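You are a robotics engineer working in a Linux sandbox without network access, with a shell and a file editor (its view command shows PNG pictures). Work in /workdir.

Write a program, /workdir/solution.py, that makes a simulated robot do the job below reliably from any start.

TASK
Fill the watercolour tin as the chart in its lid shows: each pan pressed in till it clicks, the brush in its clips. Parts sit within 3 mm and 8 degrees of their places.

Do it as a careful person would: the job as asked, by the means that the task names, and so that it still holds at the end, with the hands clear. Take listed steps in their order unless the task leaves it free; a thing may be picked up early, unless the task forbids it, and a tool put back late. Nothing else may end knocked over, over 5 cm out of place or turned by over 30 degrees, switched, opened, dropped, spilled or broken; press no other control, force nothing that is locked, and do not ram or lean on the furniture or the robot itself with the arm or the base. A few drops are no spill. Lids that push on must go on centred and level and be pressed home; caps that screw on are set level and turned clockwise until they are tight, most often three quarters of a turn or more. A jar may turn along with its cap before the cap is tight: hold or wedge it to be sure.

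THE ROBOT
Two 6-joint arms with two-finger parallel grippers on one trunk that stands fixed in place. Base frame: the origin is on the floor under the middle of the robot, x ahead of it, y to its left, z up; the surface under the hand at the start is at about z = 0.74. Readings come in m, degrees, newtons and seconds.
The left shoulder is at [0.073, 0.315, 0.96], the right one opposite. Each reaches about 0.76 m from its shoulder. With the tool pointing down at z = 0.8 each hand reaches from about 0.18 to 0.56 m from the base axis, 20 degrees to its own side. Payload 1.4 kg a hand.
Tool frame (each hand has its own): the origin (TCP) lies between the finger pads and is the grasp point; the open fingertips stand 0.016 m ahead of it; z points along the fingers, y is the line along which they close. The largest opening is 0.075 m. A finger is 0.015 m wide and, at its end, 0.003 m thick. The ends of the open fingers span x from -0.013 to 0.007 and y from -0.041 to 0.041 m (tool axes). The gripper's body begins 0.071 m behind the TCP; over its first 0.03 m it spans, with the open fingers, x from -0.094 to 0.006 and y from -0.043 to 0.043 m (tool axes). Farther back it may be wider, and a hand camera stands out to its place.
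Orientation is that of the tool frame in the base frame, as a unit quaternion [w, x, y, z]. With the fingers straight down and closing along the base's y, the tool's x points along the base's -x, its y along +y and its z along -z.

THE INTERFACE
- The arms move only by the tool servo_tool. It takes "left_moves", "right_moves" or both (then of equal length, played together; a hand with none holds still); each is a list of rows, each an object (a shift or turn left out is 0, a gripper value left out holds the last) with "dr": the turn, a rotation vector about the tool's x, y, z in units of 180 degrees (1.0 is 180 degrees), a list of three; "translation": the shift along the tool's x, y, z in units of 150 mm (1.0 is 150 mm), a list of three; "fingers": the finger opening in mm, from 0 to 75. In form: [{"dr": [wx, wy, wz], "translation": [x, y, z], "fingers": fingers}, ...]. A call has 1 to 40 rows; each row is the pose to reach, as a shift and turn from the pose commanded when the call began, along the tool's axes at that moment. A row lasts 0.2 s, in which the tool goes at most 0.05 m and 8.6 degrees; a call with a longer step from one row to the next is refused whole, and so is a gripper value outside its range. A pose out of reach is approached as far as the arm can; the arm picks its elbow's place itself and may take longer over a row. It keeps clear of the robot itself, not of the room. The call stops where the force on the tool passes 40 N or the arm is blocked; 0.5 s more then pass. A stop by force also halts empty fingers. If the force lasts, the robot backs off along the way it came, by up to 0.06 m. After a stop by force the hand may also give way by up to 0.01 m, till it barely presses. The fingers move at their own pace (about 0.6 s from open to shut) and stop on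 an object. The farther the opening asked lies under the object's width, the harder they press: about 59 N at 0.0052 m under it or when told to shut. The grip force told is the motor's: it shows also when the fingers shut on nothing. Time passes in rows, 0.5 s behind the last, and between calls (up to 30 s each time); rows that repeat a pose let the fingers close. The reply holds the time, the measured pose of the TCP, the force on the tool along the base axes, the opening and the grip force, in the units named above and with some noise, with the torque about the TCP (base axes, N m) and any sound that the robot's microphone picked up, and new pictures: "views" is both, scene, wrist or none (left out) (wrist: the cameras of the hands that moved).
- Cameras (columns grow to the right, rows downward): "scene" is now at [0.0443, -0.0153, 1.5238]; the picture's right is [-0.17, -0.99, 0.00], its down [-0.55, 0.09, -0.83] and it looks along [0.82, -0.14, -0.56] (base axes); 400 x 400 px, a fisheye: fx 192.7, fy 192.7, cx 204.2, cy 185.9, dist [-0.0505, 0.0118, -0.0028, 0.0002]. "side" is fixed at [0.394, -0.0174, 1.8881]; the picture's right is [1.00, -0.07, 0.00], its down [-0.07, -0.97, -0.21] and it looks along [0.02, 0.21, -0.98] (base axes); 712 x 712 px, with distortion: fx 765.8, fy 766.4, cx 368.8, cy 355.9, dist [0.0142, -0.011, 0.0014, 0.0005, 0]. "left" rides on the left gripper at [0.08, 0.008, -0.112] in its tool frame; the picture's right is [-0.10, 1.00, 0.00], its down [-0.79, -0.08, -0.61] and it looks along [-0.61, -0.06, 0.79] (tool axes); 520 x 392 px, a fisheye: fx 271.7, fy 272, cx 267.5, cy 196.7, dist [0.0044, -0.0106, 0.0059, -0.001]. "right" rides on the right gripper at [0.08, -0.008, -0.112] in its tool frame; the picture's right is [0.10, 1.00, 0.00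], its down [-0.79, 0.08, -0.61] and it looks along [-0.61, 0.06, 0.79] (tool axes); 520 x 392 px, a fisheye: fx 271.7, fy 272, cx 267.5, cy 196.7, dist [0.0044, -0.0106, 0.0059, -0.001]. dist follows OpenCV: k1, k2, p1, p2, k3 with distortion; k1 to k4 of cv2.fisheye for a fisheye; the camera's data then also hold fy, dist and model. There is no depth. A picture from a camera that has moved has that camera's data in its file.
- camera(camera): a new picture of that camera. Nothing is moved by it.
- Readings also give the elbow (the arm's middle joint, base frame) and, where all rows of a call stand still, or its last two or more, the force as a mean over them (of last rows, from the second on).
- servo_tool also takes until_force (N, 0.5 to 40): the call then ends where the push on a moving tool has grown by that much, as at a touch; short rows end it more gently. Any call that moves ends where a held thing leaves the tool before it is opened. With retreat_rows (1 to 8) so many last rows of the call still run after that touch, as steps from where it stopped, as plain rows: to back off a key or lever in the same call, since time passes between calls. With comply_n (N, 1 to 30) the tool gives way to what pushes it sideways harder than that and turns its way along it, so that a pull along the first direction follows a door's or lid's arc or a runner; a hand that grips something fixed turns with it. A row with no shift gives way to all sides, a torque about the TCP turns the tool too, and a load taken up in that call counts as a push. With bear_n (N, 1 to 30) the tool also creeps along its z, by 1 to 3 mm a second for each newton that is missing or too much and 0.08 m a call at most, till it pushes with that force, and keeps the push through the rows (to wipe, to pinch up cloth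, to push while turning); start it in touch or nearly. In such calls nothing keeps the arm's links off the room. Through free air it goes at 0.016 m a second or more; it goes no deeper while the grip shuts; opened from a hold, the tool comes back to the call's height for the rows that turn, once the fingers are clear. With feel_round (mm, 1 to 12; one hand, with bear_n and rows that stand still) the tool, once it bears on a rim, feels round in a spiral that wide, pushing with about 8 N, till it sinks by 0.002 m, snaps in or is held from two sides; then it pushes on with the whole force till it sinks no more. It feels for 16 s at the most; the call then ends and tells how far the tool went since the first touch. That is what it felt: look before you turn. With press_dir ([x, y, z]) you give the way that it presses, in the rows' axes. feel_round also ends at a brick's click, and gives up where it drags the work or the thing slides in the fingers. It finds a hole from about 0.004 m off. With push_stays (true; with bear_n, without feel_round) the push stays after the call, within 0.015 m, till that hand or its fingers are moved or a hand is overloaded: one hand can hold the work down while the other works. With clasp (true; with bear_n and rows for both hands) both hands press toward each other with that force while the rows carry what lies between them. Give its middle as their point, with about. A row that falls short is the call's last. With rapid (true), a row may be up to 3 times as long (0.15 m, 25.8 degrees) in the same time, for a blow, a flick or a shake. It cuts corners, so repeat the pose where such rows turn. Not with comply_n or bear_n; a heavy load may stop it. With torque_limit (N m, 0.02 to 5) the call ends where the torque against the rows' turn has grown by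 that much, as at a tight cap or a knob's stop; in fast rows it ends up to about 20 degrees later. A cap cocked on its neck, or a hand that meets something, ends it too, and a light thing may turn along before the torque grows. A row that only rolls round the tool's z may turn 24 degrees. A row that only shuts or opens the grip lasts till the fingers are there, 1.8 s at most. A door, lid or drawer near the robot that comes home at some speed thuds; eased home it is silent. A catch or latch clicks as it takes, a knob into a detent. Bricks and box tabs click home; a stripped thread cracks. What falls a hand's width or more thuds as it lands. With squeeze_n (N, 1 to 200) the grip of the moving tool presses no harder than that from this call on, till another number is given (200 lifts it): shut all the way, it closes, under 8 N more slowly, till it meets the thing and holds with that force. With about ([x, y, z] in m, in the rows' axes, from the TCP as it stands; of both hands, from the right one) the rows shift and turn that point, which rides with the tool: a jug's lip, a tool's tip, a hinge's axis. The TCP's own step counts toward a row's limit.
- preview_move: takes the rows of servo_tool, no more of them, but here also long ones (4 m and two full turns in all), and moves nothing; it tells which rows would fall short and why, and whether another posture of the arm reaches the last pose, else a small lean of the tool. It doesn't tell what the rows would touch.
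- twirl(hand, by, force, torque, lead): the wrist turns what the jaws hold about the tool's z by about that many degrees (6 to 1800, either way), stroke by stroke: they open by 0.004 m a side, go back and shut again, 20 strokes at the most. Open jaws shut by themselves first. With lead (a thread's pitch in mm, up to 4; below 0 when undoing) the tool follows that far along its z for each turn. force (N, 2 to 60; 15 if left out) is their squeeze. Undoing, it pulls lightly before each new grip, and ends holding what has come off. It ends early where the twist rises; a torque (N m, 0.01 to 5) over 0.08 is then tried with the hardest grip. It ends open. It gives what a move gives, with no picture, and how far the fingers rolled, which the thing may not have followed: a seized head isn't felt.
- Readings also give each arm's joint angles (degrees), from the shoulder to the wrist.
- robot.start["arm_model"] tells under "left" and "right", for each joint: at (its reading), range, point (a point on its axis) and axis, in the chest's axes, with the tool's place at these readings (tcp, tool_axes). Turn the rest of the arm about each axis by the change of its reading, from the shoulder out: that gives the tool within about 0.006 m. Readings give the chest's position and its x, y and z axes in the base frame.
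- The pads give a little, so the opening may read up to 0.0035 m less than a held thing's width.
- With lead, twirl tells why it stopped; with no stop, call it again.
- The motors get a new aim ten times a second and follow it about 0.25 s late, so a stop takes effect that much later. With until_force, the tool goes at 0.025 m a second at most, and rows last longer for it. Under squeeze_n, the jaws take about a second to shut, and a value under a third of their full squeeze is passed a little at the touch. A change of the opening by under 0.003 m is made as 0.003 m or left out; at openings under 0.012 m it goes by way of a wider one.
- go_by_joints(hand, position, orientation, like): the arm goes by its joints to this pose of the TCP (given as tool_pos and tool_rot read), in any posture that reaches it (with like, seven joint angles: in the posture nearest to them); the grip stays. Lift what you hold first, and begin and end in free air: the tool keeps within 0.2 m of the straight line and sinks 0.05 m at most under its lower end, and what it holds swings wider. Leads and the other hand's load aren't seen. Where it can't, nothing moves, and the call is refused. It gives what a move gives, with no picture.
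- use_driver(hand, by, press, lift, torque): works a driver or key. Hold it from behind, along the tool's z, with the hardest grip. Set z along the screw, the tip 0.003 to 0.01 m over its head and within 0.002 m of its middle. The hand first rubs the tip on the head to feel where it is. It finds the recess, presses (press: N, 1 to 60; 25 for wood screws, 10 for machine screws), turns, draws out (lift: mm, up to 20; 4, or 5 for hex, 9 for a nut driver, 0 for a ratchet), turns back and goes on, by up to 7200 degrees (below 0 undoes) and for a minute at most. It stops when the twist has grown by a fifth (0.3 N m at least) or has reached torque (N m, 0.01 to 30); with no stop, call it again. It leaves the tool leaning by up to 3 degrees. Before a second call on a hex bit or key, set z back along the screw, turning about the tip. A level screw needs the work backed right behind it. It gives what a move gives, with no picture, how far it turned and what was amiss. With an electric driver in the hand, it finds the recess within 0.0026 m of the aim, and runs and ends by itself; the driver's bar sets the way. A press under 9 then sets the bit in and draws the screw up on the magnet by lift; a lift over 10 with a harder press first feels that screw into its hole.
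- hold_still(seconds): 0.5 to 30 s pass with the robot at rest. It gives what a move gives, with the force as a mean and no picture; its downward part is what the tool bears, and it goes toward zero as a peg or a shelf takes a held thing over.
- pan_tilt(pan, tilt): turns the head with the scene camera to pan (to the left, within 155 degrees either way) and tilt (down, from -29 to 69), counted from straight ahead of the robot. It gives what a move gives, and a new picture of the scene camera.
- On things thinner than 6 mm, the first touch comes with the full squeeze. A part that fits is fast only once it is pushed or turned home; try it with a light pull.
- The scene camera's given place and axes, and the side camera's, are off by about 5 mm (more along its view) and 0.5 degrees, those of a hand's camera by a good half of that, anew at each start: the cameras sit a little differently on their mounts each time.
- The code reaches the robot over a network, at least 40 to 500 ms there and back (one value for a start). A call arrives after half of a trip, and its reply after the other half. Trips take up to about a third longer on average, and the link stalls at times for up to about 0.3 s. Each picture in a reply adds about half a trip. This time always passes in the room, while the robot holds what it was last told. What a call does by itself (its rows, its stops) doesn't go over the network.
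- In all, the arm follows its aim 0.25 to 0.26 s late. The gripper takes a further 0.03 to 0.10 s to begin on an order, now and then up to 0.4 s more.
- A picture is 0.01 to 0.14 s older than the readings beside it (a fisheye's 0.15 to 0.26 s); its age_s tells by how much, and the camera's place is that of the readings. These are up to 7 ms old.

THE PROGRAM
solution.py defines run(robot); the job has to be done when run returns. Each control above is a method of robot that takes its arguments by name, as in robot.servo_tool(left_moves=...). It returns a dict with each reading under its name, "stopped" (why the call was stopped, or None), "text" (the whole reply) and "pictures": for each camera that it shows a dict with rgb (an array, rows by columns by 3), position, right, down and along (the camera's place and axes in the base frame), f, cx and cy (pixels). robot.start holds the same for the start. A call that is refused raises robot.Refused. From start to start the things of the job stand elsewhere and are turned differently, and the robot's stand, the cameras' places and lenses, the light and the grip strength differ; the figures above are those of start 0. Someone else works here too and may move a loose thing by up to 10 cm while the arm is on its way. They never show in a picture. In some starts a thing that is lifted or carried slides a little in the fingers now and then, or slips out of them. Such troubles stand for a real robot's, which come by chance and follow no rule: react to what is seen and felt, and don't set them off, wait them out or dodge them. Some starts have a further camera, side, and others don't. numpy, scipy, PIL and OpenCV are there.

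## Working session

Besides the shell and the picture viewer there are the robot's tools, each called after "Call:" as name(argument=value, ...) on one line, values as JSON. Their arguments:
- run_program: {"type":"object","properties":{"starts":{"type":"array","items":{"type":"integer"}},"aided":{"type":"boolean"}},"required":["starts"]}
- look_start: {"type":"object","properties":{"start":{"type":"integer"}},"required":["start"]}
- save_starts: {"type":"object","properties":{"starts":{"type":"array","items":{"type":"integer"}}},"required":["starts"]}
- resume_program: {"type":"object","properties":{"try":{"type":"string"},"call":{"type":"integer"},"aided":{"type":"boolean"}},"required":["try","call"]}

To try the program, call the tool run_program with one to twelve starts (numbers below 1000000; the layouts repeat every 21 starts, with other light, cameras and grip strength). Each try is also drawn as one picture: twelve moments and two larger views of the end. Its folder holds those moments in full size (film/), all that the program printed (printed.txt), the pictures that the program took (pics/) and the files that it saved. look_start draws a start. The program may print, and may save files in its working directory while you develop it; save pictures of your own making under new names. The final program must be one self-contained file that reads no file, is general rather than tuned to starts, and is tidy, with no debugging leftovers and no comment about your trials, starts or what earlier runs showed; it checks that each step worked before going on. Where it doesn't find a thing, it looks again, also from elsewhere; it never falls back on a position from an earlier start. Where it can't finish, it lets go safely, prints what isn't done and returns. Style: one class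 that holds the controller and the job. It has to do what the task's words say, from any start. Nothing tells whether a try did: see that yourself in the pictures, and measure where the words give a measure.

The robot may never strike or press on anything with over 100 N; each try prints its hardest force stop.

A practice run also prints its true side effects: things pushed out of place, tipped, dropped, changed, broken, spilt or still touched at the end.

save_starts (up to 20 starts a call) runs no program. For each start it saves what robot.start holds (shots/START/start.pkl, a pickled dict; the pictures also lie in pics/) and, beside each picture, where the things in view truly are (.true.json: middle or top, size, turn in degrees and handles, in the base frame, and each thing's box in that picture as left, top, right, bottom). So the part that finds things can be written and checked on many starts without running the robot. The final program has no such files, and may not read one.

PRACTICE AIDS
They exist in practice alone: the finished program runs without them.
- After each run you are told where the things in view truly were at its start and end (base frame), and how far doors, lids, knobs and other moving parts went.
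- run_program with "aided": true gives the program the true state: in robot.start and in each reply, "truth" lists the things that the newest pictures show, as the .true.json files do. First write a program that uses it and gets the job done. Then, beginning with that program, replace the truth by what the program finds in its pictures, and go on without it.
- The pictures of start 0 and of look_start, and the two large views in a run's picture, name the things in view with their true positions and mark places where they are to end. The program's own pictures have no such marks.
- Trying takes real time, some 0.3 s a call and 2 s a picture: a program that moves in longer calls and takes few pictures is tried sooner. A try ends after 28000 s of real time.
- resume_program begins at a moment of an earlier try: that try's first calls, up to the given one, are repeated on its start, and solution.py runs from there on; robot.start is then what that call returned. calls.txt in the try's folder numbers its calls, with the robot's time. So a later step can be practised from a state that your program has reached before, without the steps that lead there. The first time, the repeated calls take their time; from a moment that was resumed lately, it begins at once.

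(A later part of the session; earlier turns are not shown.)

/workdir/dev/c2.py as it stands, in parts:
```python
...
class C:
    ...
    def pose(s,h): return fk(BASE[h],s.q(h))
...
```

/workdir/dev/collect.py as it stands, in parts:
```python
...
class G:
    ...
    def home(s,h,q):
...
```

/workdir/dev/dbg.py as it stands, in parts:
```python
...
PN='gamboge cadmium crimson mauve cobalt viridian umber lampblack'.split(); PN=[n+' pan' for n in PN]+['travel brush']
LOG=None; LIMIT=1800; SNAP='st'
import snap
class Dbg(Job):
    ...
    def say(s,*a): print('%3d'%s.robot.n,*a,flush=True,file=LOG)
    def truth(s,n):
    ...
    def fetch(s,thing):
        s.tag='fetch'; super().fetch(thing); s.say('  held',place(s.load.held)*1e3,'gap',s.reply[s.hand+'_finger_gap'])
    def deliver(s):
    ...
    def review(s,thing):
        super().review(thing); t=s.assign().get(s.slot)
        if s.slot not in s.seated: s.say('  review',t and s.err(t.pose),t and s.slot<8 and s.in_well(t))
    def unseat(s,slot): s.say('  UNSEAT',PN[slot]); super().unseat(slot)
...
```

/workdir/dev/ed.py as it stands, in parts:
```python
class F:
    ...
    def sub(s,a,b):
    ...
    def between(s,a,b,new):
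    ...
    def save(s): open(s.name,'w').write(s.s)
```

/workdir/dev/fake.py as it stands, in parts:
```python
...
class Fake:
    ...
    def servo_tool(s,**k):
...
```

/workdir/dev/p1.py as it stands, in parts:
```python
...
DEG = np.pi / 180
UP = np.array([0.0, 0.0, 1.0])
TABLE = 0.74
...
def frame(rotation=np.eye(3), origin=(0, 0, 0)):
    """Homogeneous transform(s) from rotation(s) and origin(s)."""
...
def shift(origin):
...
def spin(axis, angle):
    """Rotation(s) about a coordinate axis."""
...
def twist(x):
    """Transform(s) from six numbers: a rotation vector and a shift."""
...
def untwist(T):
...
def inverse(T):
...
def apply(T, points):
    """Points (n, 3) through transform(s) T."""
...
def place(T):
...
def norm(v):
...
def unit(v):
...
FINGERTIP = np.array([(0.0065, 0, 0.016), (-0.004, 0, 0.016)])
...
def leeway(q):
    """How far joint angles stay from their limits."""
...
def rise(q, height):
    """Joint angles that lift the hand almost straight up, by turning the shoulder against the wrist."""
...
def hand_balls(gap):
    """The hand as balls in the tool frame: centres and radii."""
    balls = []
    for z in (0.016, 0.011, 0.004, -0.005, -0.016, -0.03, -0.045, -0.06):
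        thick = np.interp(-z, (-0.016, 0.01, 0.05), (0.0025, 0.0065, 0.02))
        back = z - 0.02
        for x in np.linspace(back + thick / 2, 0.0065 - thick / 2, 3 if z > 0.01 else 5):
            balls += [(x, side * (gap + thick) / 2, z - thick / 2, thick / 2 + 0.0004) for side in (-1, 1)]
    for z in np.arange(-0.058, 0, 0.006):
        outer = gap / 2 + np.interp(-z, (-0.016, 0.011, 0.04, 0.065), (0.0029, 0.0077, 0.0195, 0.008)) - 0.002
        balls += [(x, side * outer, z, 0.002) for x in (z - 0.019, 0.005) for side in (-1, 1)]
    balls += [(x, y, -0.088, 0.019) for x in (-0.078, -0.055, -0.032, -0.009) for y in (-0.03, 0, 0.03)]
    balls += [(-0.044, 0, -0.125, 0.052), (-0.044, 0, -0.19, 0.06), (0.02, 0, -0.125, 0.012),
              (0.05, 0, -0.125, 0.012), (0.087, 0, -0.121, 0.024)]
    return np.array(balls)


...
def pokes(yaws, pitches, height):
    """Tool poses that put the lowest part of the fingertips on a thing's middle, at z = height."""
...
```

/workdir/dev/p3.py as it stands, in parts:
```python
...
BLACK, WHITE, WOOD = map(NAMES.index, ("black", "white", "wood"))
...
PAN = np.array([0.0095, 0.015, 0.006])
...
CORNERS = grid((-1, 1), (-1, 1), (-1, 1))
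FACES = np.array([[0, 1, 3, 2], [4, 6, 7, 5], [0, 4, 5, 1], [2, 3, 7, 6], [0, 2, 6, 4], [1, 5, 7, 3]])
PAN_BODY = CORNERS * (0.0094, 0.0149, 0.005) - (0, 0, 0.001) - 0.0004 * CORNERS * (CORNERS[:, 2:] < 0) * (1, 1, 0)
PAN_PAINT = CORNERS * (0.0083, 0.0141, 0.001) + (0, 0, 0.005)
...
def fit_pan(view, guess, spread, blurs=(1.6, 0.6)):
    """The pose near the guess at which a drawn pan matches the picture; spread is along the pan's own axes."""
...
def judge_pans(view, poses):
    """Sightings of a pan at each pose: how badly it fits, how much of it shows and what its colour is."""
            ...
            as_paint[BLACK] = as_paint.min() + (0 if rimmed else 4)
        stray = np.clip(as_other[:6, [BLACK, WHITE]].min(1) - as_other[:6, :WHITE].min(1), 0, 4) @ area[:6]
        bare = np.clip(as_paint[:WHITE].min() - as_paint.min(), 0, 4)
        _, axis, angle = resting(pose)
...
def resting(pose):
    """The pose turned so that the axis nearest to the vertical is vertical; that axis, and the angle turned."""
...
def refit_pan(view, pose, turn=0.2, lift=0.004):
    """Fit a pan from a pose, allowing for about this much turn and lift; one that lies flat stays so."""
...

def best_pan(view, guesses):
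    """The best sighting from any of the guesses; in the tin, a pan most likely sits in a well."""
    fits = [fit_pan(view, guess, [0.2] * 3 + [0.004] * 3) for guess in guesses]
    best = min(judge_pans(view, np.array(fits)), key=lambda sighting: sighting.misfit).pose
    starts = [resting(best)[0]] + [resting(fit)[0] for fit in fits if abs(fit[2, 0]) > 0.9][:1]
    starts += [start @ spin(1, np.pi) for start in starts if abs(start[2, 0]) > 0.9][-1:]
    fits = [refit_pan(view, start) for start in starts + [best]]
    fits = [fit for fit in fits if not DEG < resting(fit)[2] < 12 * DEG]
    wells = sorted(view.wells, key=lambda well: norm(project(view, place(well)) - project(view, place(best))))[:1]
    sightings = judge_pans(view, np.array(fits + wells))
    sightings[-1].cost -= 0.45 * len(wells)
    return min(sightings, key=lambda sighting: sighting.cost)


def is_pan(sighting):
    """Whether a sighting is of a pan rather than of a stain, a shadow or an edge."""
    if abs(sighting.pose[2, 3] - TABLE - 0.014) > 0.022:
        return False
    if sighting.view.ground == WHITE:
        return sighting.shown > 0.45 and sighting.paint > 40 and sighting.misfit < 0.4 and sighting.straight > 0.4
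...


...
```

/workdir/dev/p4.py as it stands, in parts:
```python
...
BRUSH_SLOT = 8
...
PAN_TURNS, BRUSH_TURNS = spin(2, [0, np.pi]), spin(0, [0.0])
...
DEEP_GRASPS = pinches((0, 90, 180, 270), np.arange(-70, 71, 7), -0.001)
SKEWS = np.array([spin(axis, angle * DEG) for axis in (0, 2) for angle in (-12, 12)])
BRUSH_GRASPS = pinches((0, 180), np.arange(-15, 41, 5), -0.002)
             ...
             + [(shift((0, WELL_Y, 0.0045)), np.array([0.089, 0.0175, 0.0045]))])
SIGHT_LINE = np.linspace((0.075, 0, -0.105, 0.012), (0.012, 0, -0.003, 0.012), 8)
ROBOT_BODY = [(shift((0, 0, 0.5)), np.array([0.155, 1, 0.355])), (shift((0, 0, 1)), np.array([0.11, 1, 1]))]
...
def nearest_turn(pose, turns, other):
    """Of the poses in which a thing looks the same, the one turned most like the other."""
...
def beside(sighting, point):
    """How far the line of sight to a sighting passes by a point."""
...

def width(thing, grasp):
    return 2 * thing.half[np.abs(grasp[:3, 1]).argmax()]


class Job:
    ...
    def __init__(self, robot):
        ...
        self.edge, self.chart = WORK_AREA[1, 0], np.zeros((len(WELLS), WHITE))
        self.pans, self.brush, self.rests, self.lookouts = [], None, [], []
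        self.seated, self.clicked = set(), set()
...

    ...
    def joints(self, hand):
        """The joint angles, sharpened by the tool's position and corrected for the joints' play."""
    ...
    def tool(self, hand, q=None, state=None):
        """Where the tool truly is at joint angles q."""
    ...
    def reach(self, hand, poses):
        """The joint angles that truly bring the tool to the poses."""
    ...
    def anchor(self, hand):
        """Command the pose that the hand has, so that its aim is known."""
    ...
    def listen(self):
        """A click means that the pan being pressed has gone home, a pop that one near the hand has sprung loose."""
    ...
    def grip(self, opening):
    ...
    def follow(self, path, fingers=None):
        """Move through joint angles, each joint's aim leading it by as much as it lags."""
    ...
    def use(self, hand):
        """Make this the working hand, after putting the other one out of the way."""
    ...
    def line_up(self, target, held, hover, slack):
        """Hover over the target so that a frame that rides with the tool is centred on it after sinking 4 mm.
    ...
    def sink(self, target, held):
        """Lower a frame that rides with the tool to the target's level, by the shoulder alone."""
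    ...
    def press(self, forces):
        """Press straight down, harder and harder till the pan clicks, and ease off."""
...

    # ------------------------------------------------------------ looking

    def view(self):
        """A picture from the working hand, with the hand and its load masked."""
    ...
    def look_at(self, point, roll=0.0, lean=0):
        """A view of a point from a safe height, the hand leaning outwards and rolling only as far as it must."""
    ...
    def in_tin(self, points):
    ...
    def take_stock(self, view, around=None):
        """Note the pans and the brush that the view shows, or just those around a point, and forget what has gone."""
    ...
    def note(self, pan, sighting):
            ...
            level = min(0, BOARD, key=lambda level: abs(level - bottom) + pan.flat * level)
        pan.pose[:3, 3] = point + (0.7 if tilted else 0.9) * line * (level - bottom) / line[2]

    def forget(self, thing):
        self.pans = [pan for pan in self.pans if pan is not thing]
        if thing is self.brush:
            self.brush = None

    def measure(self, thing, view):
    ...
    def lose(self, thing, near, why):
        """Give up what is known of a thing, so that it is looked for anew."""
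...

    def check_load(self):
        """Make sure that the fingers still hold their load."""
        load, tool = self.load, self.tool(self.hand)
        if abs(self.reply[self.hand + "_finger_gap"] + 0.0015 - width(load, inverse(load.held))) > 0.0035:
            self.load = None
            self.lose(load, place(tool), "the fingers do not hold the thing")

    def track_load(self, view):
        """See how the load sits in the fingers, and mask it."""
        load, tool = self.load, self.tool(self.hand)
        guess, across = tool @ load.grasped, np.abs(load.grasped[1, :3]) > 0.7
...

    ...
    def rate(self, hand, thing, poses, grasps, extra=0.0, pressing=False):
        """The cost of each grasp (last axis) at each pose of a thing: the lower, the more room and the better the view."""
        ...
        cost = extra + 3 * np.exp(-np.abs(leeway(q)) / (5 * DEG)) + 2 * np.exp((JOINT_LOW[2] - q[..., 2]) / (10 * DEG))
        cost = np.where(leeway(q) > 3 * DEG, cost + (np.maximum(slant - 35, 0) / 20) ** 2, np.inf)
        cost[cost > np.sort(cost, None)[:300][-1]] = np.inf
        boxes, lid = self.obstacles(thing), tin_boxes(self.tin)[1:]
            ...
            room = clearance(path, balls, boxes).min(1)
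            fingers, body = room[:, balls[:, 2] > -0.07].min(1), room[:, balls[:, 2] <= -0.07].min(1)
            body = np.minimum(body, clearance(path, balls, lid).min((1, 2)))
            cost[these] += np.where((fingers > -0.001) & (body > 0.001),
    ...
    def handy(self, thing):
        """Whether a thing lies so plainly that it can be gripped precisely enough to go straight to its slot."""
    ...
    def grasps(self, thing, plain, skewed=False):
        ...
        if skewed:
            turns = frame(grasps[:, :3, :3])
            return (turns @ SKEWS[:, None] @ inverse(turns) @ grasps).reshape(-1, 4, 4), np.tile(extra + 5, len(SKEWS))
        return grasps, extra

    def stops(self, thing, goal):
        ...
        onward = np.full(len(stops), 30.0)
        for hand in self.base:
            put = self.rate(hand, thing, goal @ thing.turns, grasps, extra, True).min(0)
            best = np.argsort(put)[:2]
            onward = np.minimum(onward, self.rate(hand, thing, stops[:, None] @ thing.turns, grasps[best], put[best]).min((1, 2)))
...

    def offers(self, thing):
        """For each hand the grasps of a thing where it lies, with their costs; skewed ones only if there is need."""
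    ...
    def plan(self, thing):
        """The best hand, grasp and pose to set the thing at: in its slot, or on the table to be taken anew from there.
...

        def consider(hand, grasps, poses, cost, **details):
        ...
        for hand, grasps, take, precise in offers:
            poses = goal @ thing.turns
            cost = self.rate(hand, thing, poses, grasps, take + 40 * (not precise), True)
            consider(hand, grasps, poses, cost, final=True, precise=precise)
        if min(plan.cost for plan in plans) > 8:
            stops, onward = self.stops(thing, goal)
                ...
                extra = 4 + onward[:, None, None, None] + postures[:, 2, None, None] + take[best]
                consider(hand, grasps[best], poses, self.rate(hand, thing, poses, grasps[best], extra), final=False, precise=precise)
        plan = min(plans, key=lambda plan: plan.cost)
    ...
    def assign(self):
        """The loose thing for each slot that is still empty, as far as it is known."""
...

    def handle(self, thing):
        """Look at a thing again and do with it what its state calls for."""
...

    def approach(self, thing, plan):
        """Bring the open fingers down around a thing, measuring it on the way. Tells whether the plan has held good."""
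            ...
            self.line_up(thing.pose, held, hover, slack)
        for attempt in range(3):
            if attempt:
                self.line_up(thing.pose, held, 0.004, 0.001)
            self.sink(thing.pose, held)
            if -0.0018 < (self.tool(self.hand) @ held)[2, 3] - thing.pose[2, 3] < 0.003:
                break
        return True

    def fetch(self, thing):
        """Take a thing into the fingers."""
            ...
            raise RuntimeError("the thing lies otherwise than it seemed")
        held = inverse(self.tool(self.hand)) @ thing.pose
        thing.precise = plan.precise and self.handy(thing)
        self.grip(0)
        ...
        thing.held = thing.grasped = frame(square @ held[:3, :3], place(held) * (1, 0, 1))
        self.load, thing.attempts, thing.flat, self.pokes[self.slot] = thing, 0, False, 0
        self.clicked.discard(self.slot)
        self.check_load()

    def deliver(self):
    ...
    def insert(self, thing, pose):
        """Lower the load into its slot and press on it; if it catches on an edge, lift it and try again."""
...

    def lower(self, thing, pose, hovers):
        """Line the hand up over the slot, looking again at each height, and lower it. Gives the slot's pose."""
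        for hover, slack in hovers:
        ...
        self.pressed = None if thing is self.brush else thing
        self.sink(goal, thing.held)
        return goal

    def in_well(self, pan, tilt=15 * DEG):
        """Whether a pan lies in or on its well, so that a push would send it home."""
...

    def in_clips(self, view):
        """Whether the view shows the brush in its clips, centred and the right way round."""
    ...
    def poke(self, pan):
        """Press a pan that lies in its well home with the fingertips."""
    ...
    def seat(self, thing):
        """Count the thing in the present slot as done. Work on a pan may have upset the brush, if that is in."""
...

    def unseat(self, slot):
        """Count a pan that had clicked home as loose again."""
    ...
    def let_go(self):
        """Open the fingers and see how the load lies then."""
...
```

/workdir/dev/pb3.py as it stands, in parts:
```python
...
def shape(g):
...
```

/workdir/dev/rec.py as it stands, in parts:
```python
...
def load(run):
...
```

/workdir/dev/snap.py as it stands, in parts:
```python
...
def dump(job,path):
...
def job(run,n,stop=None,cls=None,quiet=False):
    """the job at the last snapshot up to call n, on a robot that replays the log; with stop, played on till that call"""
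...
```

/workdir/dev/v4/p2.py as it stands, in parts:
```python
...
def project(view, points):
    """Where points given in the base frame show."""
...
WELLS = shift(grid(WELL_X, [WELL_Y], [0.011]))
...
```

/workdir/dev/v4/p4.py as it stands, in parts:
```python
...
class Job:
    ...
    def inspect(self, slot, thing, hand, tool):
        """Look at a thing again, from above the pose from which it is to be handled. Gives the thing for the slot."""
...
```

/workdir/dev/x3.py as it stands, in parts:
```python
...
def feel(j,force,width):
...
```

View /workdir/dev/m1.png

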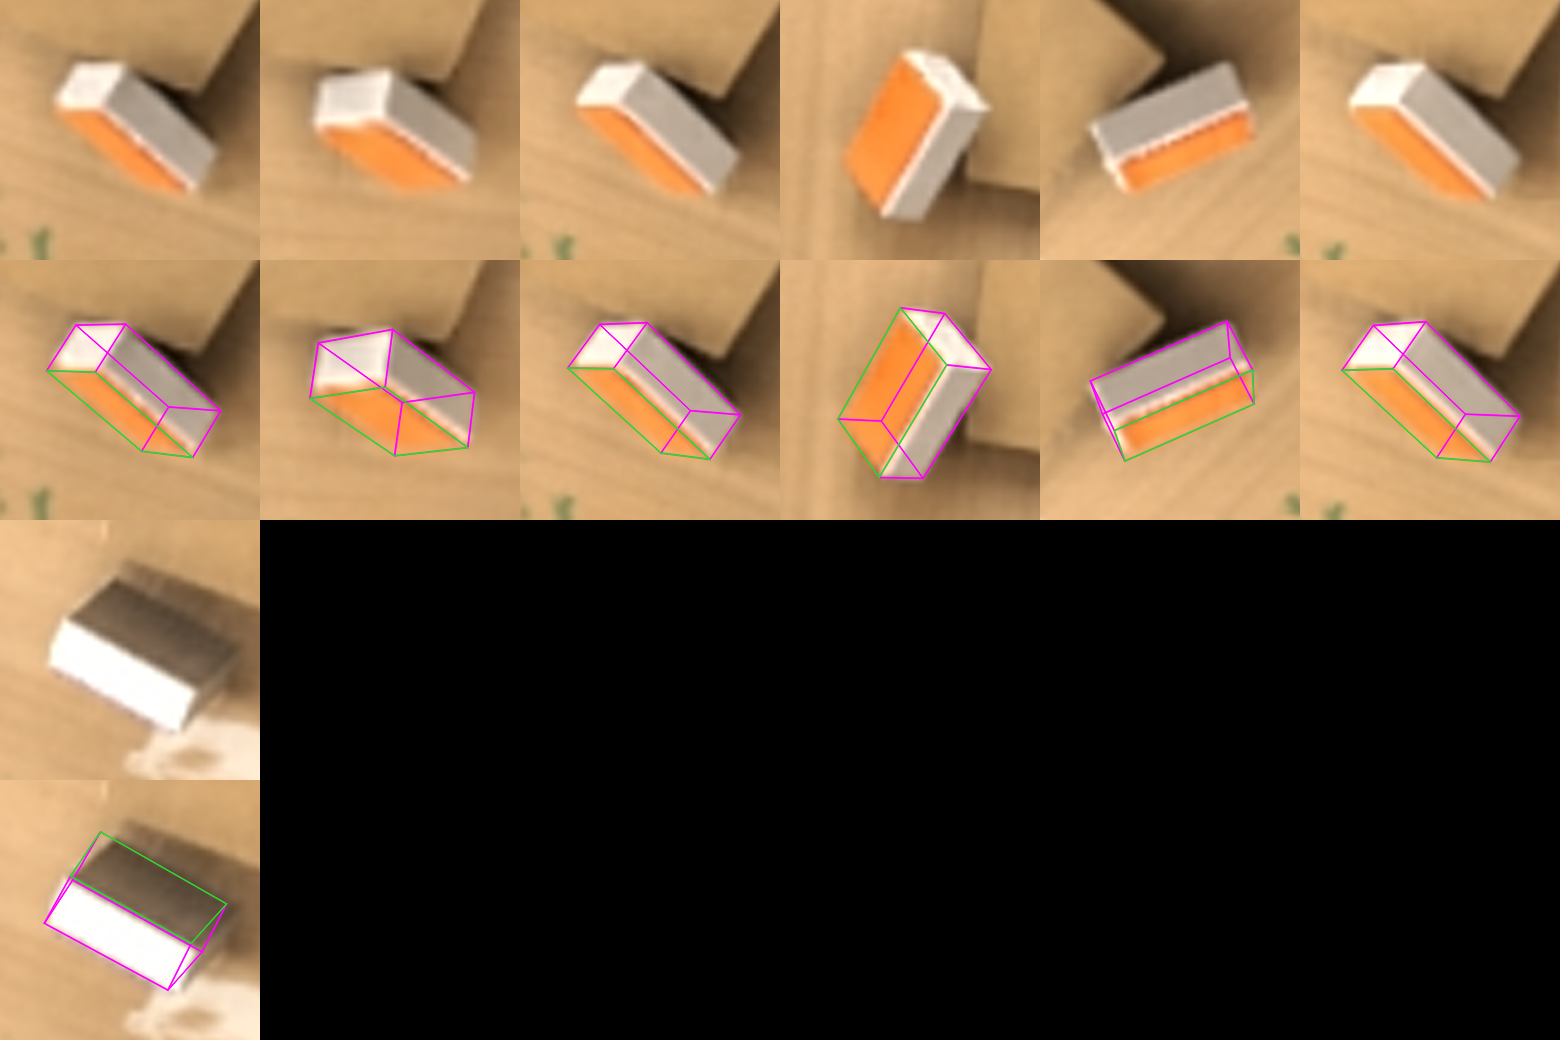

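```bash
cd /workdir/dev; cat > s4.py <<'EOF'
import sys,snap,dbg,p4,os,pickle
from p4 import *
rows=[]
for run in sys.argv[1:]:
    seen=set()
    for f in sorted(int(f[:-4]) for f in os.listdir('/workdir/runs/'+run+'/st')):
        if f>9999: continue
        j=snap.job(run,f,None,None,True); j.truth('')
        for p in j.pans:
            for s in p.sightings:
                key=tuple(np.round(place(s.pose),6))
                if key in seen or s.view.rgb is None: continue
                seen.add(key)
                ts=[t for t in j.T.values() if t['name'].endswith(' pan')]
                t=min(ts,key=lambda t:beside(s,np.array(t['centre']))); c=np.array(t['centre'])
                tilt=np.degrees(np.arccos(np.clip(s.pose[2,2],-1,1)))
                if beside(s,c)>.008 or abs(tilt-t['tilt'])>10 or j.in_tin(c[None])[0]: continue
                line=place(s.pose)-place(s.view.pose); d=norm(line)
                m=np.zeros(s.view.rgb.shape[:2],np.uint8); cv2.fillConvexPoly(m,cv2.convexHull(np.round(project(s.view,apply(s.pose,CORNERS*PAN))).astype(np.int32)),1)
                px=s.view.rgb[m>0]
                rows.append((int(run[-2:]),d,s.misfit,(px.min(1)>235).mean(),np.quantile(px.min(1)*s.view.gain.mean(),.9),t['tilt'],(place(s.pose)-c)@line/d,beside(s,c),s.shown))
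pickle.dump(np.array(rows),open('s4.pkl','wb'))
EOF
python s4.py 028_start21 028_start22 028_start26 028_start28 026_start21 026_start26 026_start27 026_start28; cat > /tmp/q.py <<'EOF'
import pickle,numpy as np
R=pickle.load(open('/workdir/dev/s4.pkl','rb')); print(len(R))
rel=R[:,6]/R[:,1]*100
def st(name,m):
    if m.sum(): print('%-28s n%3d median %5.1f%% mad %4.1f  lateral %.1f'%(name,m.sum(),np.median(rel[m]),1.48*np.median(abs(rel[m]-np.median(rel[m]))),np.median(R[m,7])*1e3))
for a,b in((0,.2),(.2,.27),(.27,.4)): st('dist %.2f'%a,(R[:,1]>a)&(R[:,1]<=b))
for a,b in((0,.03),(.03,.06),(.06,.1),(.1,.2),(.2,1)): st('misfit %.2f'%a,(R[:,2]>a)&(R[:,2]<=b))
for a,b in((-1,0),(0,.05),(.05,.15),(.15,.3),(.3,1)): st('sat %.2f'%a,(R[:,3]>a)&(R[:,3]<=b))
for a,b in((0,120),(120,160),(160,200),(200,240),(240,400)): st('bright %d'%a,(R[:,4]>a)&(R[:,4]<=b))
for a,b in((-1,5),(5,60),(60,200)): st('tilt %d'%a,(R[:,5]>a)&(R[:,5]<=b))
for k in np.unique(R[:,0]): st('start %d'%k,R[:,0]==k)
EOF
python /tmp/q.py
```

```text
728
dist 0.00                    n173 median   0.4% mad  1.2  lateral 1.4
dist 0.20                    n193 median   0.2% mad  1.1  lateral 1.6
dist 0.27                    n362 median   0.9% mad  1.2  lateral 1.7
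misfit 0.00                  n117 median   0.2% mad  1.2  lateral 1.9
misfit 0.03                  n356 median   0.7% mad  1.2  lateral 1.5
misfit 0.06                  n208 median   0.7% mad  1.2  lateral 1.5
misfit 0.10                  n 44 median   0.4% mad  2.2  lateral 1.9
misfit 0.20                  n  3 median   4.1% mad  1.4  lateral 2.2
sat -1.00                    n590 median   0.6% mad  1.2  lateral 1.6
sat 0.00                     n105 median   0.7% mad  1.3  lateral 1.8
sat 0.05                     n 24 median   0.4% mad  1.1  lateral 2.0
sat 0.15                     n  6 median   0.1% mad  0.6  lateral 0.7
sat 0.30                     n  3 median  -3.1% mad  1.8  lateral 2.7
bright 0                     n120 median   1.0% mad  1.2  lateral 1.2
bright 120                   n262 median   0.5% mad  1.2  lateral 1.5
bright 160                   n194 median   0.5% mad  1.1  lateral 1.6
bright 200                   n 96 median   0.5% mad  1.2  lateral 1.9
bright 240                   n 55 median  -0.3% mad  1.8  lateral 2.7
tilt -1                      n576 median   0.6% mad  1.1  lateral 1.5
tilt 5                       n114 median   0.8% mad  1.5  lateral 2.1
tilt 60                      n 38 median  -1.7% mad  1.5  lateral 3.3
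start 21                     n174 median   0.5% mad  1.0  lateral 1.4
start 22                     n110 median   0.1% mad  1.7  lateral 2.0
start 26                     n181 median   0.4% mad  1.7  lateral 2.0
start 27                     n 78 median   0.3% mad  0.8  lateral 1.5
start 28                     n185 median   1.1% mad  0.9  lateral 1.4
```

```bash
cd /workdir/dev; cat > s5.py <<'EOF'
import sys,snap,dbg,p4,p3,os,pickle
from p4 import *
S=[]
for run in ['028_start26','026_start26','028_start22','028_start28']:
    seen=set()
    for f in sorted(int(f[:-4]) for f in os.listdir('/workdir/runs/'+run+'/st')):
        if f>9999: continue
        j=snap.job(run,f,None,None,True); j.truth('')
        for p in j.pans:
            for s in p.sightings:
                key=tuple(np.round(place(s.pose),6))
                if key in seen or s.view.rgb is None: continue
                seen.add(key)
                t=min([t for t in j.T.values() if t['name'].endswith(' pan')],key=lambda t:beside(s,np.array(t['centre']))); c=np.array(t['centre'])
                tilt=np.degrees(np.arccos(np.clip(s.pose[2,2],-1,1)))
                if beside(s,c)>.008 or abs(tilt-t['tilt'])>10 or j.in_tin(c[None])[0] or s.misfit>.08: continue
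                if t['tilt']>60 or (t['tilt']<1 and norm(place(s.pose)-place(s.view.pose))<.2 and sum(x[2]<1 for x in S)<30): S.append((s,c,t['tilt']))
side=np.array([x[2]>60 for x in S]); print(side.sum(),(~side).sum())
for top,taper,ptop,grow in [(4,.4,6,0),(4.5,.4,6,0),(5,.4,6,0),(4.5,0,6,0),(4.5,.4,5.5,0),(4.5,.4,6,.2),(4.5,.2,5.7,.1)]:
    B=CORNERS*(.0094+grow/1e3,.0149+grow/1e3,0)-taper/1e3*CORNERS*(CORNERS[:,2:]<0)*(1,1,0); B[:,2]=np.where(CORNERS[:,2]<0,-.006,top/1e3); p3.PAN_BODY=B
    P=CORNERS*(.0083,.0141,0); P[:,2]=np.where(CORNERS[:,2]<0,top/1e3,ptop/1e3); p3.PAN_PAINT=P
    out=[]
    for s,c,_ in S:
        r=judge_pans(s.view,refit_pan(s.view,s.pose)[None])[0]; line=place(r.pose)-place(s.view.pose)
        out.append((np.log(r.misfit),(place(r.pose)-c)@line/norm(line)**2*100,beside(r,c)*1e3))
    out=np.array(out); print(top,taper,ptop,grow,'side',np.round(out[side].mean(0),2),'flat',np.round(out[~side].mean(0),2))
EOF
python s5.py
```

```text
35 30
4 0.4 6 0 side [-4.  -2.4  3.3] flat [-2.9  0.5  1.5]
4.5 0.4 6 0 side [-3.9 -1.6  3.2] flat [-2.9  0.2  1.5]
5 0.4 6 0 side [-3.8 -0.8  3.1] flat [-2.7 -0.1  1.5]
4.5 0 6 0 side [-4.  -0.2  3.2] flat [-2.9  0.4  1.5]
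4.5 0.4 5.5 0 side [-4.  -1.7  3.2] flat [-2.8 -0.5  1.5]
4.5 0.4 6 0.2 side [-4.  -0.6  3.2] flat [-2.9  0.8  1.5]
4.5 0.2 5.7 0.1 side [-4.  -0.4  3.2] flat [-2.8  0.2  1.5]
```

```bash
cd /workdir/dev; grep -h -B3 "heard snap" ../runs/028_start2[1268]/dbg.txt | grep -E "sink|heard|  F" | cut -c1-80 | awk '{printf "%s ", ($2=="sink")?"\nS":($2=="F"?"F":"snap")}' | sort | uniq -c; cat > /tmp/e.py <<'EOF'
import sys; sys.path.insert(0,'/workdir/dev')
from ed import F
F('p1.py').sub('''    balls += [(x, y, -0.088, 0.019)''','''    balls += [(-0.097, y, -0.066, 0.01) for y in (-0.033, -0.011, 0.011, 0.033)]
    balls += [(x, y, -0.088, 0.019)''').save()
f=F('p3.py')
f.between('PAN_BODY =','LEANS =','''PAN_BODY = CORNERS * (0.0094, 0.0149, 0.00525) - (0, 0, 0.00075)
PAN_PAINT = CORNERS * (0.0083, 0.0141, 0.00075) + (0, 0, 0.00525)
''')
f.sub('''        stray = np.clip(as_other[:6, [BLACK, WHITE]].min(1) - as_other[:6, :WHITE].min(1), 0, 4) @ area[:6]
''','''        lit = np.outer(pose[2, :3], (-1, 1)).ravel() > 0.8
        as_body = np.where(lit, as_other[:6, WHITE], as_other[:6, [BLACK, WHITE]].min(1))
        stray = np.clip(as_body - as_other[:6, :WHITE].min(1), 0, 4) @ area[:6]
''')
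f.between('def best_pan(','def is_pan(','''def best_pan(view, guesses):
    """The best sighting from any of the guesses; in the tin, a pan most likely sits in a well."""
    fits = [fit_pan(view, guess, [0.2] * 3 + [0.004] * 3) for guess in guesses]
    best = min(judge_pans(view, np.array(fits)), key=lambda sighting: sighting.misfit).pose
    starts = [best, resting(best)[0]] + [resting(fit)[0] for fit in fits if abs(fit[2, 0]) > 0.9][:1]
    if best[2, 2] < 0.5:
        line = unit(place(best) - place(view.pose))
        mirrored = frame((np.eye(3) - 2 * np.outer(line, line)) @ best[:3, :3] * (-1, 1, 1), place(best))
        starts.append(resting(mirrored)[0])
    starts += [start @ spin(1, np.pi) for start in starts if start[2, 2] < 0.5]
    fits = [refit_pan(view, start) for start in starts]
    fits = [fit for fit in fits if not DEG < resting(fit)[2] < (12 if view.ground == WOOD else 25) * DEG]
    wells = sorted(view.wells, key=lambda well: norm(project(view, place(well)) - project(view, place(best))))[:1]
    sightings = judge_pans(view, np.array(fits + wells))
    sightings[-1].cost -= 0.45 * len(wells)
    return min(sightings, key=lambda sighting: sighting.cost)


''')
f.save()
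f=F('p4.py')
f.sub("SKEWS = np.array([spin(axis, angle * DEG) for axis in (0, 2) for angle in (-12, 12)])",
"""# Grasps that are not square to the thing (turns about the tool's x and z), and what speaks against each.
SKEWS = np.array([(s * a, s * b, 3 + (a + b) / 5) for a, b in ((12, 0), (0, 12), (0, 24), (24, 0)) for s in (-1, 1)])""")
f.sub("    return 2 * thing.half[np.abs(grasp[:3, 1]).argmax()]","    return round(2 * thing.half @ np.abs(grasp[:3, 1]), 3)")
f.sub("self.pans, self.brush, self.rests, self.lookouts = [], None, [], []","self.pans, self.brush, self.rests, self.lookouts, self.misses = [], None, [], [], []")
f.sub('''    # ------------------------------------------------------------ looking''','''    def feel(self):
        """Let the hand feel round for the well and push its load home."""
        down = -self.tool(self.hand)[2, :3]
        self.reply = self.robot.servo_tool(**{self.hand + "_moves": [{}, {}]}, bear_n=20, feel_round=3, press_dir=down.tolist())
        self.listen()
        self.anchor(self.hand)

    # ------------------------------------------------------------ looking''')
f.sub('''        pan.pose[:3, 3] = point + (0.7 if tilted else 0.9) * line * (level - bottom) / line[2]
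''','''        pan.pose[:3, 3] = point + (0.7 if tilted else 0.9) * line * (level - bottom) / line[2]
        for slot in set(range(len(WELLS))) - self.seated:
            if self.in_well(pan, slot):
                well = nearest_turn(self.tin @ WELLS[slot], PAN_TURNS, pan.pose)
                limit = np.array([0, 0, 5 * DEG, 0.0015, 0.0015, 0])
                pan.pose = shift(0.002 * UP) @ well @ twist(np.clip(untwist(inverse(well) @ pan.pose), -limit, limit))
''')
f.between('''    def in_well(self, pan, tilt''','''    def in_clips''','''    def in_well(self, pan, slot):
        """Whether a pan lies in or on a well."""
        off = untwist(inverse(nearest_turn(self.tin @ WELLS[slot], PAN_TURNS, pan.pose)) @ pan.pose)
        return norm(off[3:5]) < 0.0065 and abs(off[5]) < 0.008 and norm(off[:2]) < 35 * DEG and abs(off[2]) < 12 * DEG

''')
f.between('''    def check_load(self):''','''    def track_load''','''    def check_load(self):
        """Make sure that the fingers still hold their load; if it has turned in them, it needs another grasp."""
        load, gap = self.load, self.reply[self.hand + "_finger_gap"]
        if gap < 0.004:
            self.load = None
            self.misses.append(load.tool)
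            self.lose(load, place(self.tool(self.hand)), "the fingers do not hold the thing")
        load.precise &= abs(gap + 0.0015 - width(load, inverse(load.held))) < 0.0035

''')
f.sub('''        cost = np.where(leeway(q) > 3 * DEG, cost + (np.maximum(slant - 35, 0) / 20) ** 2, np.inf)
''','''        lowest = tools[..., 2, 3] + (tools[..., 2, :3] @ HAND_BODY[:, :3].T - HAND_BODY[:, 3]).min(-1)
        fine = (leeway(q) > 3 * DEG) & (lowest > TABLE + 0.003) & (np.abs(tools[..., 2, 1]) < 0.45)
        cost = np.where(fine, cost + (np.maximum(slant - 35, 0) / 20) ** 2 + 8 * tools[..., 2, 1] ** 2, np.inf)
''')
f.sub("SIGHT_LINE =","HAND_BODY = hand_balls(0.04)[hand_balls(0.04)[:, 2] < -0.06]\nSIGHT_LINE =")
f.sub('''            fingers, body = room[:, balls[:, 2] > -0.07].min(1), room[:, balls[:, 2] <= -0.07].min(1)
''','''            fingers, body = room[:, balls[:, 2] > -0.06].min(1), room[:, balls[:, 2] <= -0.06].min(1)
''')
f.sub('''            turns = frame(grasps[:, :3, :3])
            return (turns @ SKEWS[:, None] @ inverse(turns) @ grasps).reshape(-1, 4, 4), np.tile(extra + 5, len(SKEWS))
''','''            turns, skews = frame(grasps[:, :3, :3]), spin(0, SKEWS[:, :1] * DEG) @ spin(2, SKEWS[:, 1:2] * DEG)
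            return (turns @ skews @ inverse(turns) @ grasps).reshape(-1, 4, 4), (extra + SKEWS[:, 2:]).ravel()
''')
f.sub('''            for hand in self.base:
                take = self.rate(hand, thing, thing.pose @ thing.turns, grasps, extra + 0.3 * (hand != self.hand))
''','''            poses = thing.pose @ thing.turns
            for miss in self.misses:
                off = untwist(inverse(miss) @ poses[:, None] @ grasps)
                extra = extra + 4 * np.exp(-(norm(off[..., :3]) / (20 * DEG)) ** 2 - (norm(off[..., 3:]) / 0.03) ** 2)
            for hand in self.base:
                take = self.rate(hand, thing, poses, grasps, extra + 0.3 * (hand != self.hand))
''')
f.sub('''            poses = goal @ thing.turns
            cost = self.rate(hand, thing, poses, grasps, take + 40 * (not precise), True)
            consider(hand, grasps, poses, cost, final=True, precise=precise)
''','''            poses = goal @ thing.turns
            cost = self.rate(hand, thing, poses, squared(grasps), take + 60 * (not precise), True)
            consider(hand, grasps, poses, cost, final=True, precise=precise)
''')
f.sub("consider(hand, grasps[best], poses, self.rate(hand, thing, poses, grasps[best], extra), final=False, precise=precise)",
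"""cost = self.rate(hand, thing, poses, squared(grasps[best]), extra)
                consider(hand, grasps[best], poses, cost, final=False, precise=precise)""")
f.sub('''def width(thing, grasp):''','''def squared(grasps):
    """Grasps as they are once the shut fingers have turned the thing square to them and centred it."""
    closing = grasps[:, :3, 1]
    axis = np.sign(closing) * (np.abs(closing) == np.abs(closing).max(1, keepdims=True))
    angle = np.arccos(np.minimum((closing * axis).sum(1, keepdims=True), 1))
    grasps = twist(np.hstack([angle * unit(np.cross(closing, axis)), 0 * axis])) @ grasps
    return frame(grasps[:, :3, :3], place(grasps) * (axis == 0))


def width(thing, grasp):''')
f.between('''    def handle(self, thing):''','''    def approach(self''','''    def inspect(self, thing):
        """Look at a thing again, from where it would be taken. Gives the thing for the slot, or None if that is full."""
        hand, grasps, take, _ = min(self.offers(thing), key=lambda offer: offer[2].min())
        roll = self.reach(hand, thing.pose @ grasps[take.argmin()])[5]
        if not np.isfinite(take.min()):
            hand, roll = "left" if thing.pose[1, 3] > 0 else "right", (self.tries[self.slot] % 3 - 1) * 70 * DEG
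        self.use(hand)
        view = self.look_at(place(thing.pose), roll)
        if thing is self.brush and self.tries[BRUSH_SLOT] > 1 and self.in_clips(view):
            return self.seat(thing)
        self.take_stock(view, place(thing.pose))
        found = self.assign().get(self.slot)
        if not found or norm(place(found.pose) - place(thing.pose)) > 0.05:
            raise RuntimeError("the thing is not where it was, or has another colour")
        return found

    def handle(self, thing):
        """Do with the thing for the present slot what its state calls for."""
        thing.tries += 1
        if thing is not self.brush and self.in_well(thing, self.slot):
            if self.pokes[self.slot] < 1 + (self.slot in self.clicked):
                return self.poke(thing)
            if self.slot in self.clicked:
                return self.seat(thing)
        thing = self.inspect(thing)
        if thing:
            self.fetch(thing)

''')
f.sub('''        for attempt in range(3):
            if attempt:
                self.line_up(thing.pose, held, 0.004, 0.001)
            self.sink(thing.pose, held)
            if -0.0018 < (self.tool(self.hand) @ held)[2, 3] - thing.pose[2, 3] < 0.003:
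                break
        return True
''','''        for attempt in range(2):
            if attempt:
                self.line_up(thing.pose, held, 0.004, 0.001)
            self.sink(thing.pose, held)
            height = (self.tool(self.hand) @ held)[2, 3] - thing.pose[2, 3]
            thing.precise = plan.precise and self.handy(thing) and -0.002 < height < 0.003
            if -0.002 < height < 0.003:
                break
        if height > 0.005:
            self.misses.append(thing.pose @ plan.grasp)
        return height <= 0.005
''')
f.between('''        held = inverse(self.tool(self.hand)) @ thing.pose
        thing.precise =''','''        self.load, thing.attempts''','''        thing.tool = self.tool(self.hand)
        self.pressed = thing if thing is not self.brush and self.in_well(thing, self.slot) else None
        self.grip(0)
        thing.held = thing.grasped = inverse(squared((inverse(thing.pose) @ thing.tool)[None])[0])
''')
f.sub('''        self.load, thing.attempts, thing.flat, self.pokes[self.slot] = thing, 0, False, 0
        self.clicked.discard(self.slot)
        self.check_load()
''','''        self.load, self.pressed, thing.attempts, thing.flat, self.pokes[self.slot] = thing, None, 0, False, 0
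        if self.slot in self.seated:
            return self.let_go()
        self.clicked.discard(self.slot)
        self.check_load()
''')
f.between('''        for attempt in range(3):
            if attempt:
                self.follow(list(rise''','''    def lower(self''','''        for attempt in range(2):
            if attempt:
                self.follow(list(rise(self.joints(self.hand), np.array([0.006, 0.012, 0.018]))))
            self.lower(thing, pose, ((0.016, 0.0015), (0.0085, 0.0008), (0.0085, 0.0007)))
            self.check_load()
            if thing is self.brush:
                return self.press((6, 11))
            self.press((8, 14))
            if self.slot not in self.seated:
                self.feel()
            if self.slot in self.seated or apply(inverse(thing.held), FINGERTIP)[:, 2].min() < -0.001:
                return

''')
f.sub('''looking again at each height, and lower it. Gives the slot's pose."""''','''looking again at each height, and lower it."""''')
f.sub('''        self.sink(goal, thing.held)
        return goal
''','''        self.sink(goal, thing.held)
''')
f.save()
d=F('dbg.py')
d.sub("s.in_well(t))","s.in_well(t,s.slot))").sub("    def unseat(","    def feel(s): super().feel(); s.truth(''); s.say('  FEEL',s.reply.get('heard'),s.slot in s.seated,s.rel())\n    def unseat(")
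d.sub("super().fetch(thing); s.say('  held',place(s.load.held)*1e3,'gap',s.reply[s.hand+'_finger_gap'])","super().fetch(thing); s.load and s.say('  held',place(s.load.held)*1e3,'gap',s.reply[s.hand+'_finger_gap'],s.load.precise)")
d.sub("LIMIT=1800","LIMIT=2400").save()
EOF
python /tmp/e.py && sh t7.sh; cat > /tmp/q.py <<'EOF'
import sys; sys.path.insert(0,'/workdir/dev')
import snap,dbg,time
from p4 import *
for n,slot,at in ((400,1,(.574,-.105)),(92,2,(.495,.345)),(591,2,(.29,.257)),(566,2,(.29,.097))):
    j=snap.job('028_start26',n,None,None,False); j.slot=slot; t=min(j.pans,key=lambda p:norm(place(p.pose)[:2]-at)); t0=time.time(); p=j.plan(t); print(time.time()-t0,np.round(j.reach(p.hand,t.pose@p.grasp)/DEG),np.degrees(-np.arcsin((t.pose@p.grasp)[2,0])))
EOF
python /tmp/q.py
```

```text
      1 
      5 S F F snap 
     21 S F snap 
      1 S F snap F F F snap 
 0 l   +5  1.9 |rSx -0 20.1 |l  +25  5.1 |rS +25  9.7 |l  +15  3.0 |l  +20  4.1 |rS  +5  9.4 |l  +25  6.5 |rSx -0  8.3 | 5s
 1 lS  -0  5.7 |r   +5  1.6 |r  +20  5.3 |r  +15  3.4 |lS  +5  6.5 |lS +15  8.9 |r  +20  4.5 |lS  -0 10.3 |r x+10  4.1 | 5s
 2 l  +25  6.0 |rS -25 15.9 |l  +15  2.9 |r  +10  2.1 |l x -0  5.4 |l   +5  1.7 |r   +5  2.0 |l   +5  1.5 |r x+15  5.0 | 3s
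 3 l  +20  4.0 |r  -20  7.0 |l  +10  2.3 |rS  +5  6.2 |l  +10  2.6 |l   +5  1.8 |rS +30  9.8 |l  +25  5.7 |rSx-15  9.3 | 4s
 4 lS  +5  6.2 |r  +10  2.1 |l  -15  6.1 |r  +25  6.3 |lSx-25 11.4 |l  +20  5.1 |r  +25  7.2 |l   +5  2.6 |rSx-15 12.8 | 4s
 5 l  +15  3.2 |rSx+25 13.2 |lS -21 11.6 |rSx-28 16.8 |l   +5  1.7 |l   +5  1.9 |r   +5  1.7 |l   +5  1.5 |r x+15  4.9 | 3s
 6 l   +5  1.3 |r  +20  4.5 |l x -0  4.5 |r  -10  5.7 |l   -5  2.6 |l   -0  7.9 |l   -0  4.4 |l   +5  1.9 |l x+20  6.6 | 1s
 7 l   +5  1.7 |r  +20  4.3 |l   +5  1.9 |r  +30 10.1 |l  +10  2.8 |l  +25  6.4 |rS +15  9.4 |lS -15 10.3 |rSx -0  9.3 | 4s
 8 l  +20  5.2 |r   +5  1.5 |l  +20  4.3 |r x -0  5.2 |l  +15  4.5 |l  +20  3.6 |r  +10  1.9 |l   +5  1.9 |r x +5  3.7 | 1s
 9 l  +30  8.2 |r   +5  1.6 |l  +20  4.2 |r  +25  4.8 |r  +10  2.3 |l  +10  2.1 |r   +5  1.7 |l   +5  1.7 |r x +5  3.8 | 2s
10 l   +5  2.0 |r   +5  1.3 |l  +15  3.2 |r   +5  1.4 |lS -25  7.0 |l  +10  2.2 |r  +10  2.2 |l  +15  2.9 |r x +5  3.4 | 3s
11 l  +20  4.2 |r  +15  2.9 |l   +5  1.8 |r  +20  4.6 |l   +5  2.2 |l  +10  2.4 |rS -15  7.3 |l  +20  4.7 |r x+10  5.4 | 2s
12 l   +5  1.6 |r   +5  1.5 |l   +5  1.8 |r  +15  2.5 |lSx-20  9.5 |l  +30  8.6 |r   +5  1.7 |l  +25  6.5 |r x +5  3.5 | 4s
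13 lS +21  9.4 |r   +5  1.8 |l   +5  2.5 |r  +10  2.5 |l   -0  3.0 |lSx-28 17.7 |rS -35 11.9 |l  -10  4.6 |r x+15  5.1 | 5s
14 l  +10  2.2 |r  -15  4.2 |l  +20  4.0 |r  +10  1.7 |r  +10  2.0 |lS +10  6.2 |r   +5  1.5 |r  +10  1.7 |r x +5  3.5 | 2s
15 l  +30  8.3 |rS +28 25.5 |l  +20  4.3 |rSx -5 10.3 |l  +10  2.5 |l  +10  2.4 |r  +20  4.6 |l   +5  2.2 |rSx-15  8.5 | 5s
16 l   +5  1.5 |rSx+30 12.4 |lSx -7 17.5 |l  +20  4.0 |l   +5  2.3 |l  +15  3.2 |rS  -0 11.7 |l  +25  5.8 |l x+20  6.8 | 4s
17 l  +20  3.6 |r   +5  1.5 |l   +5  2.2 |r   +5  1.7 |lSx+40 15.8 |l  -10  4.5 |r  +15  2.8 |l  +10  2.1 |r x +5  3.8 | 3s
18 lS  -0  8.3 |r  +15  3.1 |l  +20  5.8 |r  +10  2.1 |l  +15  2.9 |l  +30  9.2 |r  -10  5.5 |l   -5  5.4 |r x+15  4.7 | 2s
19 l  +30  8.1 |rSx+30 15.2 |l  +25  5.6 |r x+25  7.8 |l   -0  2.9 |l   +5  2.5 |r x-10  5.7 |l   +5  2.4 |r x+15  4.7 | 3s
20 l x+25 10.8 |r  +25  7.9 |lS +10  7.5 |r  +10  2.3 |lS +10  6.6 |lS +25  8.9 |r   +5  1.7 |r  +25  5.3 |r x+15  4.6 | 6sTraceback (most recent call last):
  File "/tmp/q.py", line 5, in <module>
    j=snap.job('028_start26',n,None,None,False); j.slot=slot; t=min(j.pans,key=lambda p:norm(place(p.pose)[:2]-at)); t0=time.time(); p=j.plan(t); print(time.time()-t0,np.round(j.reach(p.hand,t.pose@p.grasp)/DEG),np.degrees(-np.arcsin((t.pose@p.grasp)[2,0])))
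                                                                                                                                       ~~~~~~^^^
  File "/workdir/dev/dbg.py", line 35, in plan
    p=super().plan(thing); q=s.reach(p.hand,p.pose@p.grasp); g=(p.pose@p.grasp)
  File "/workdir/dev/p4.py", line 657, in plan
    raise RuntimeError("there is no way to take the thing to its place")
RuntimeError: there is no way to take the thing to its place
```

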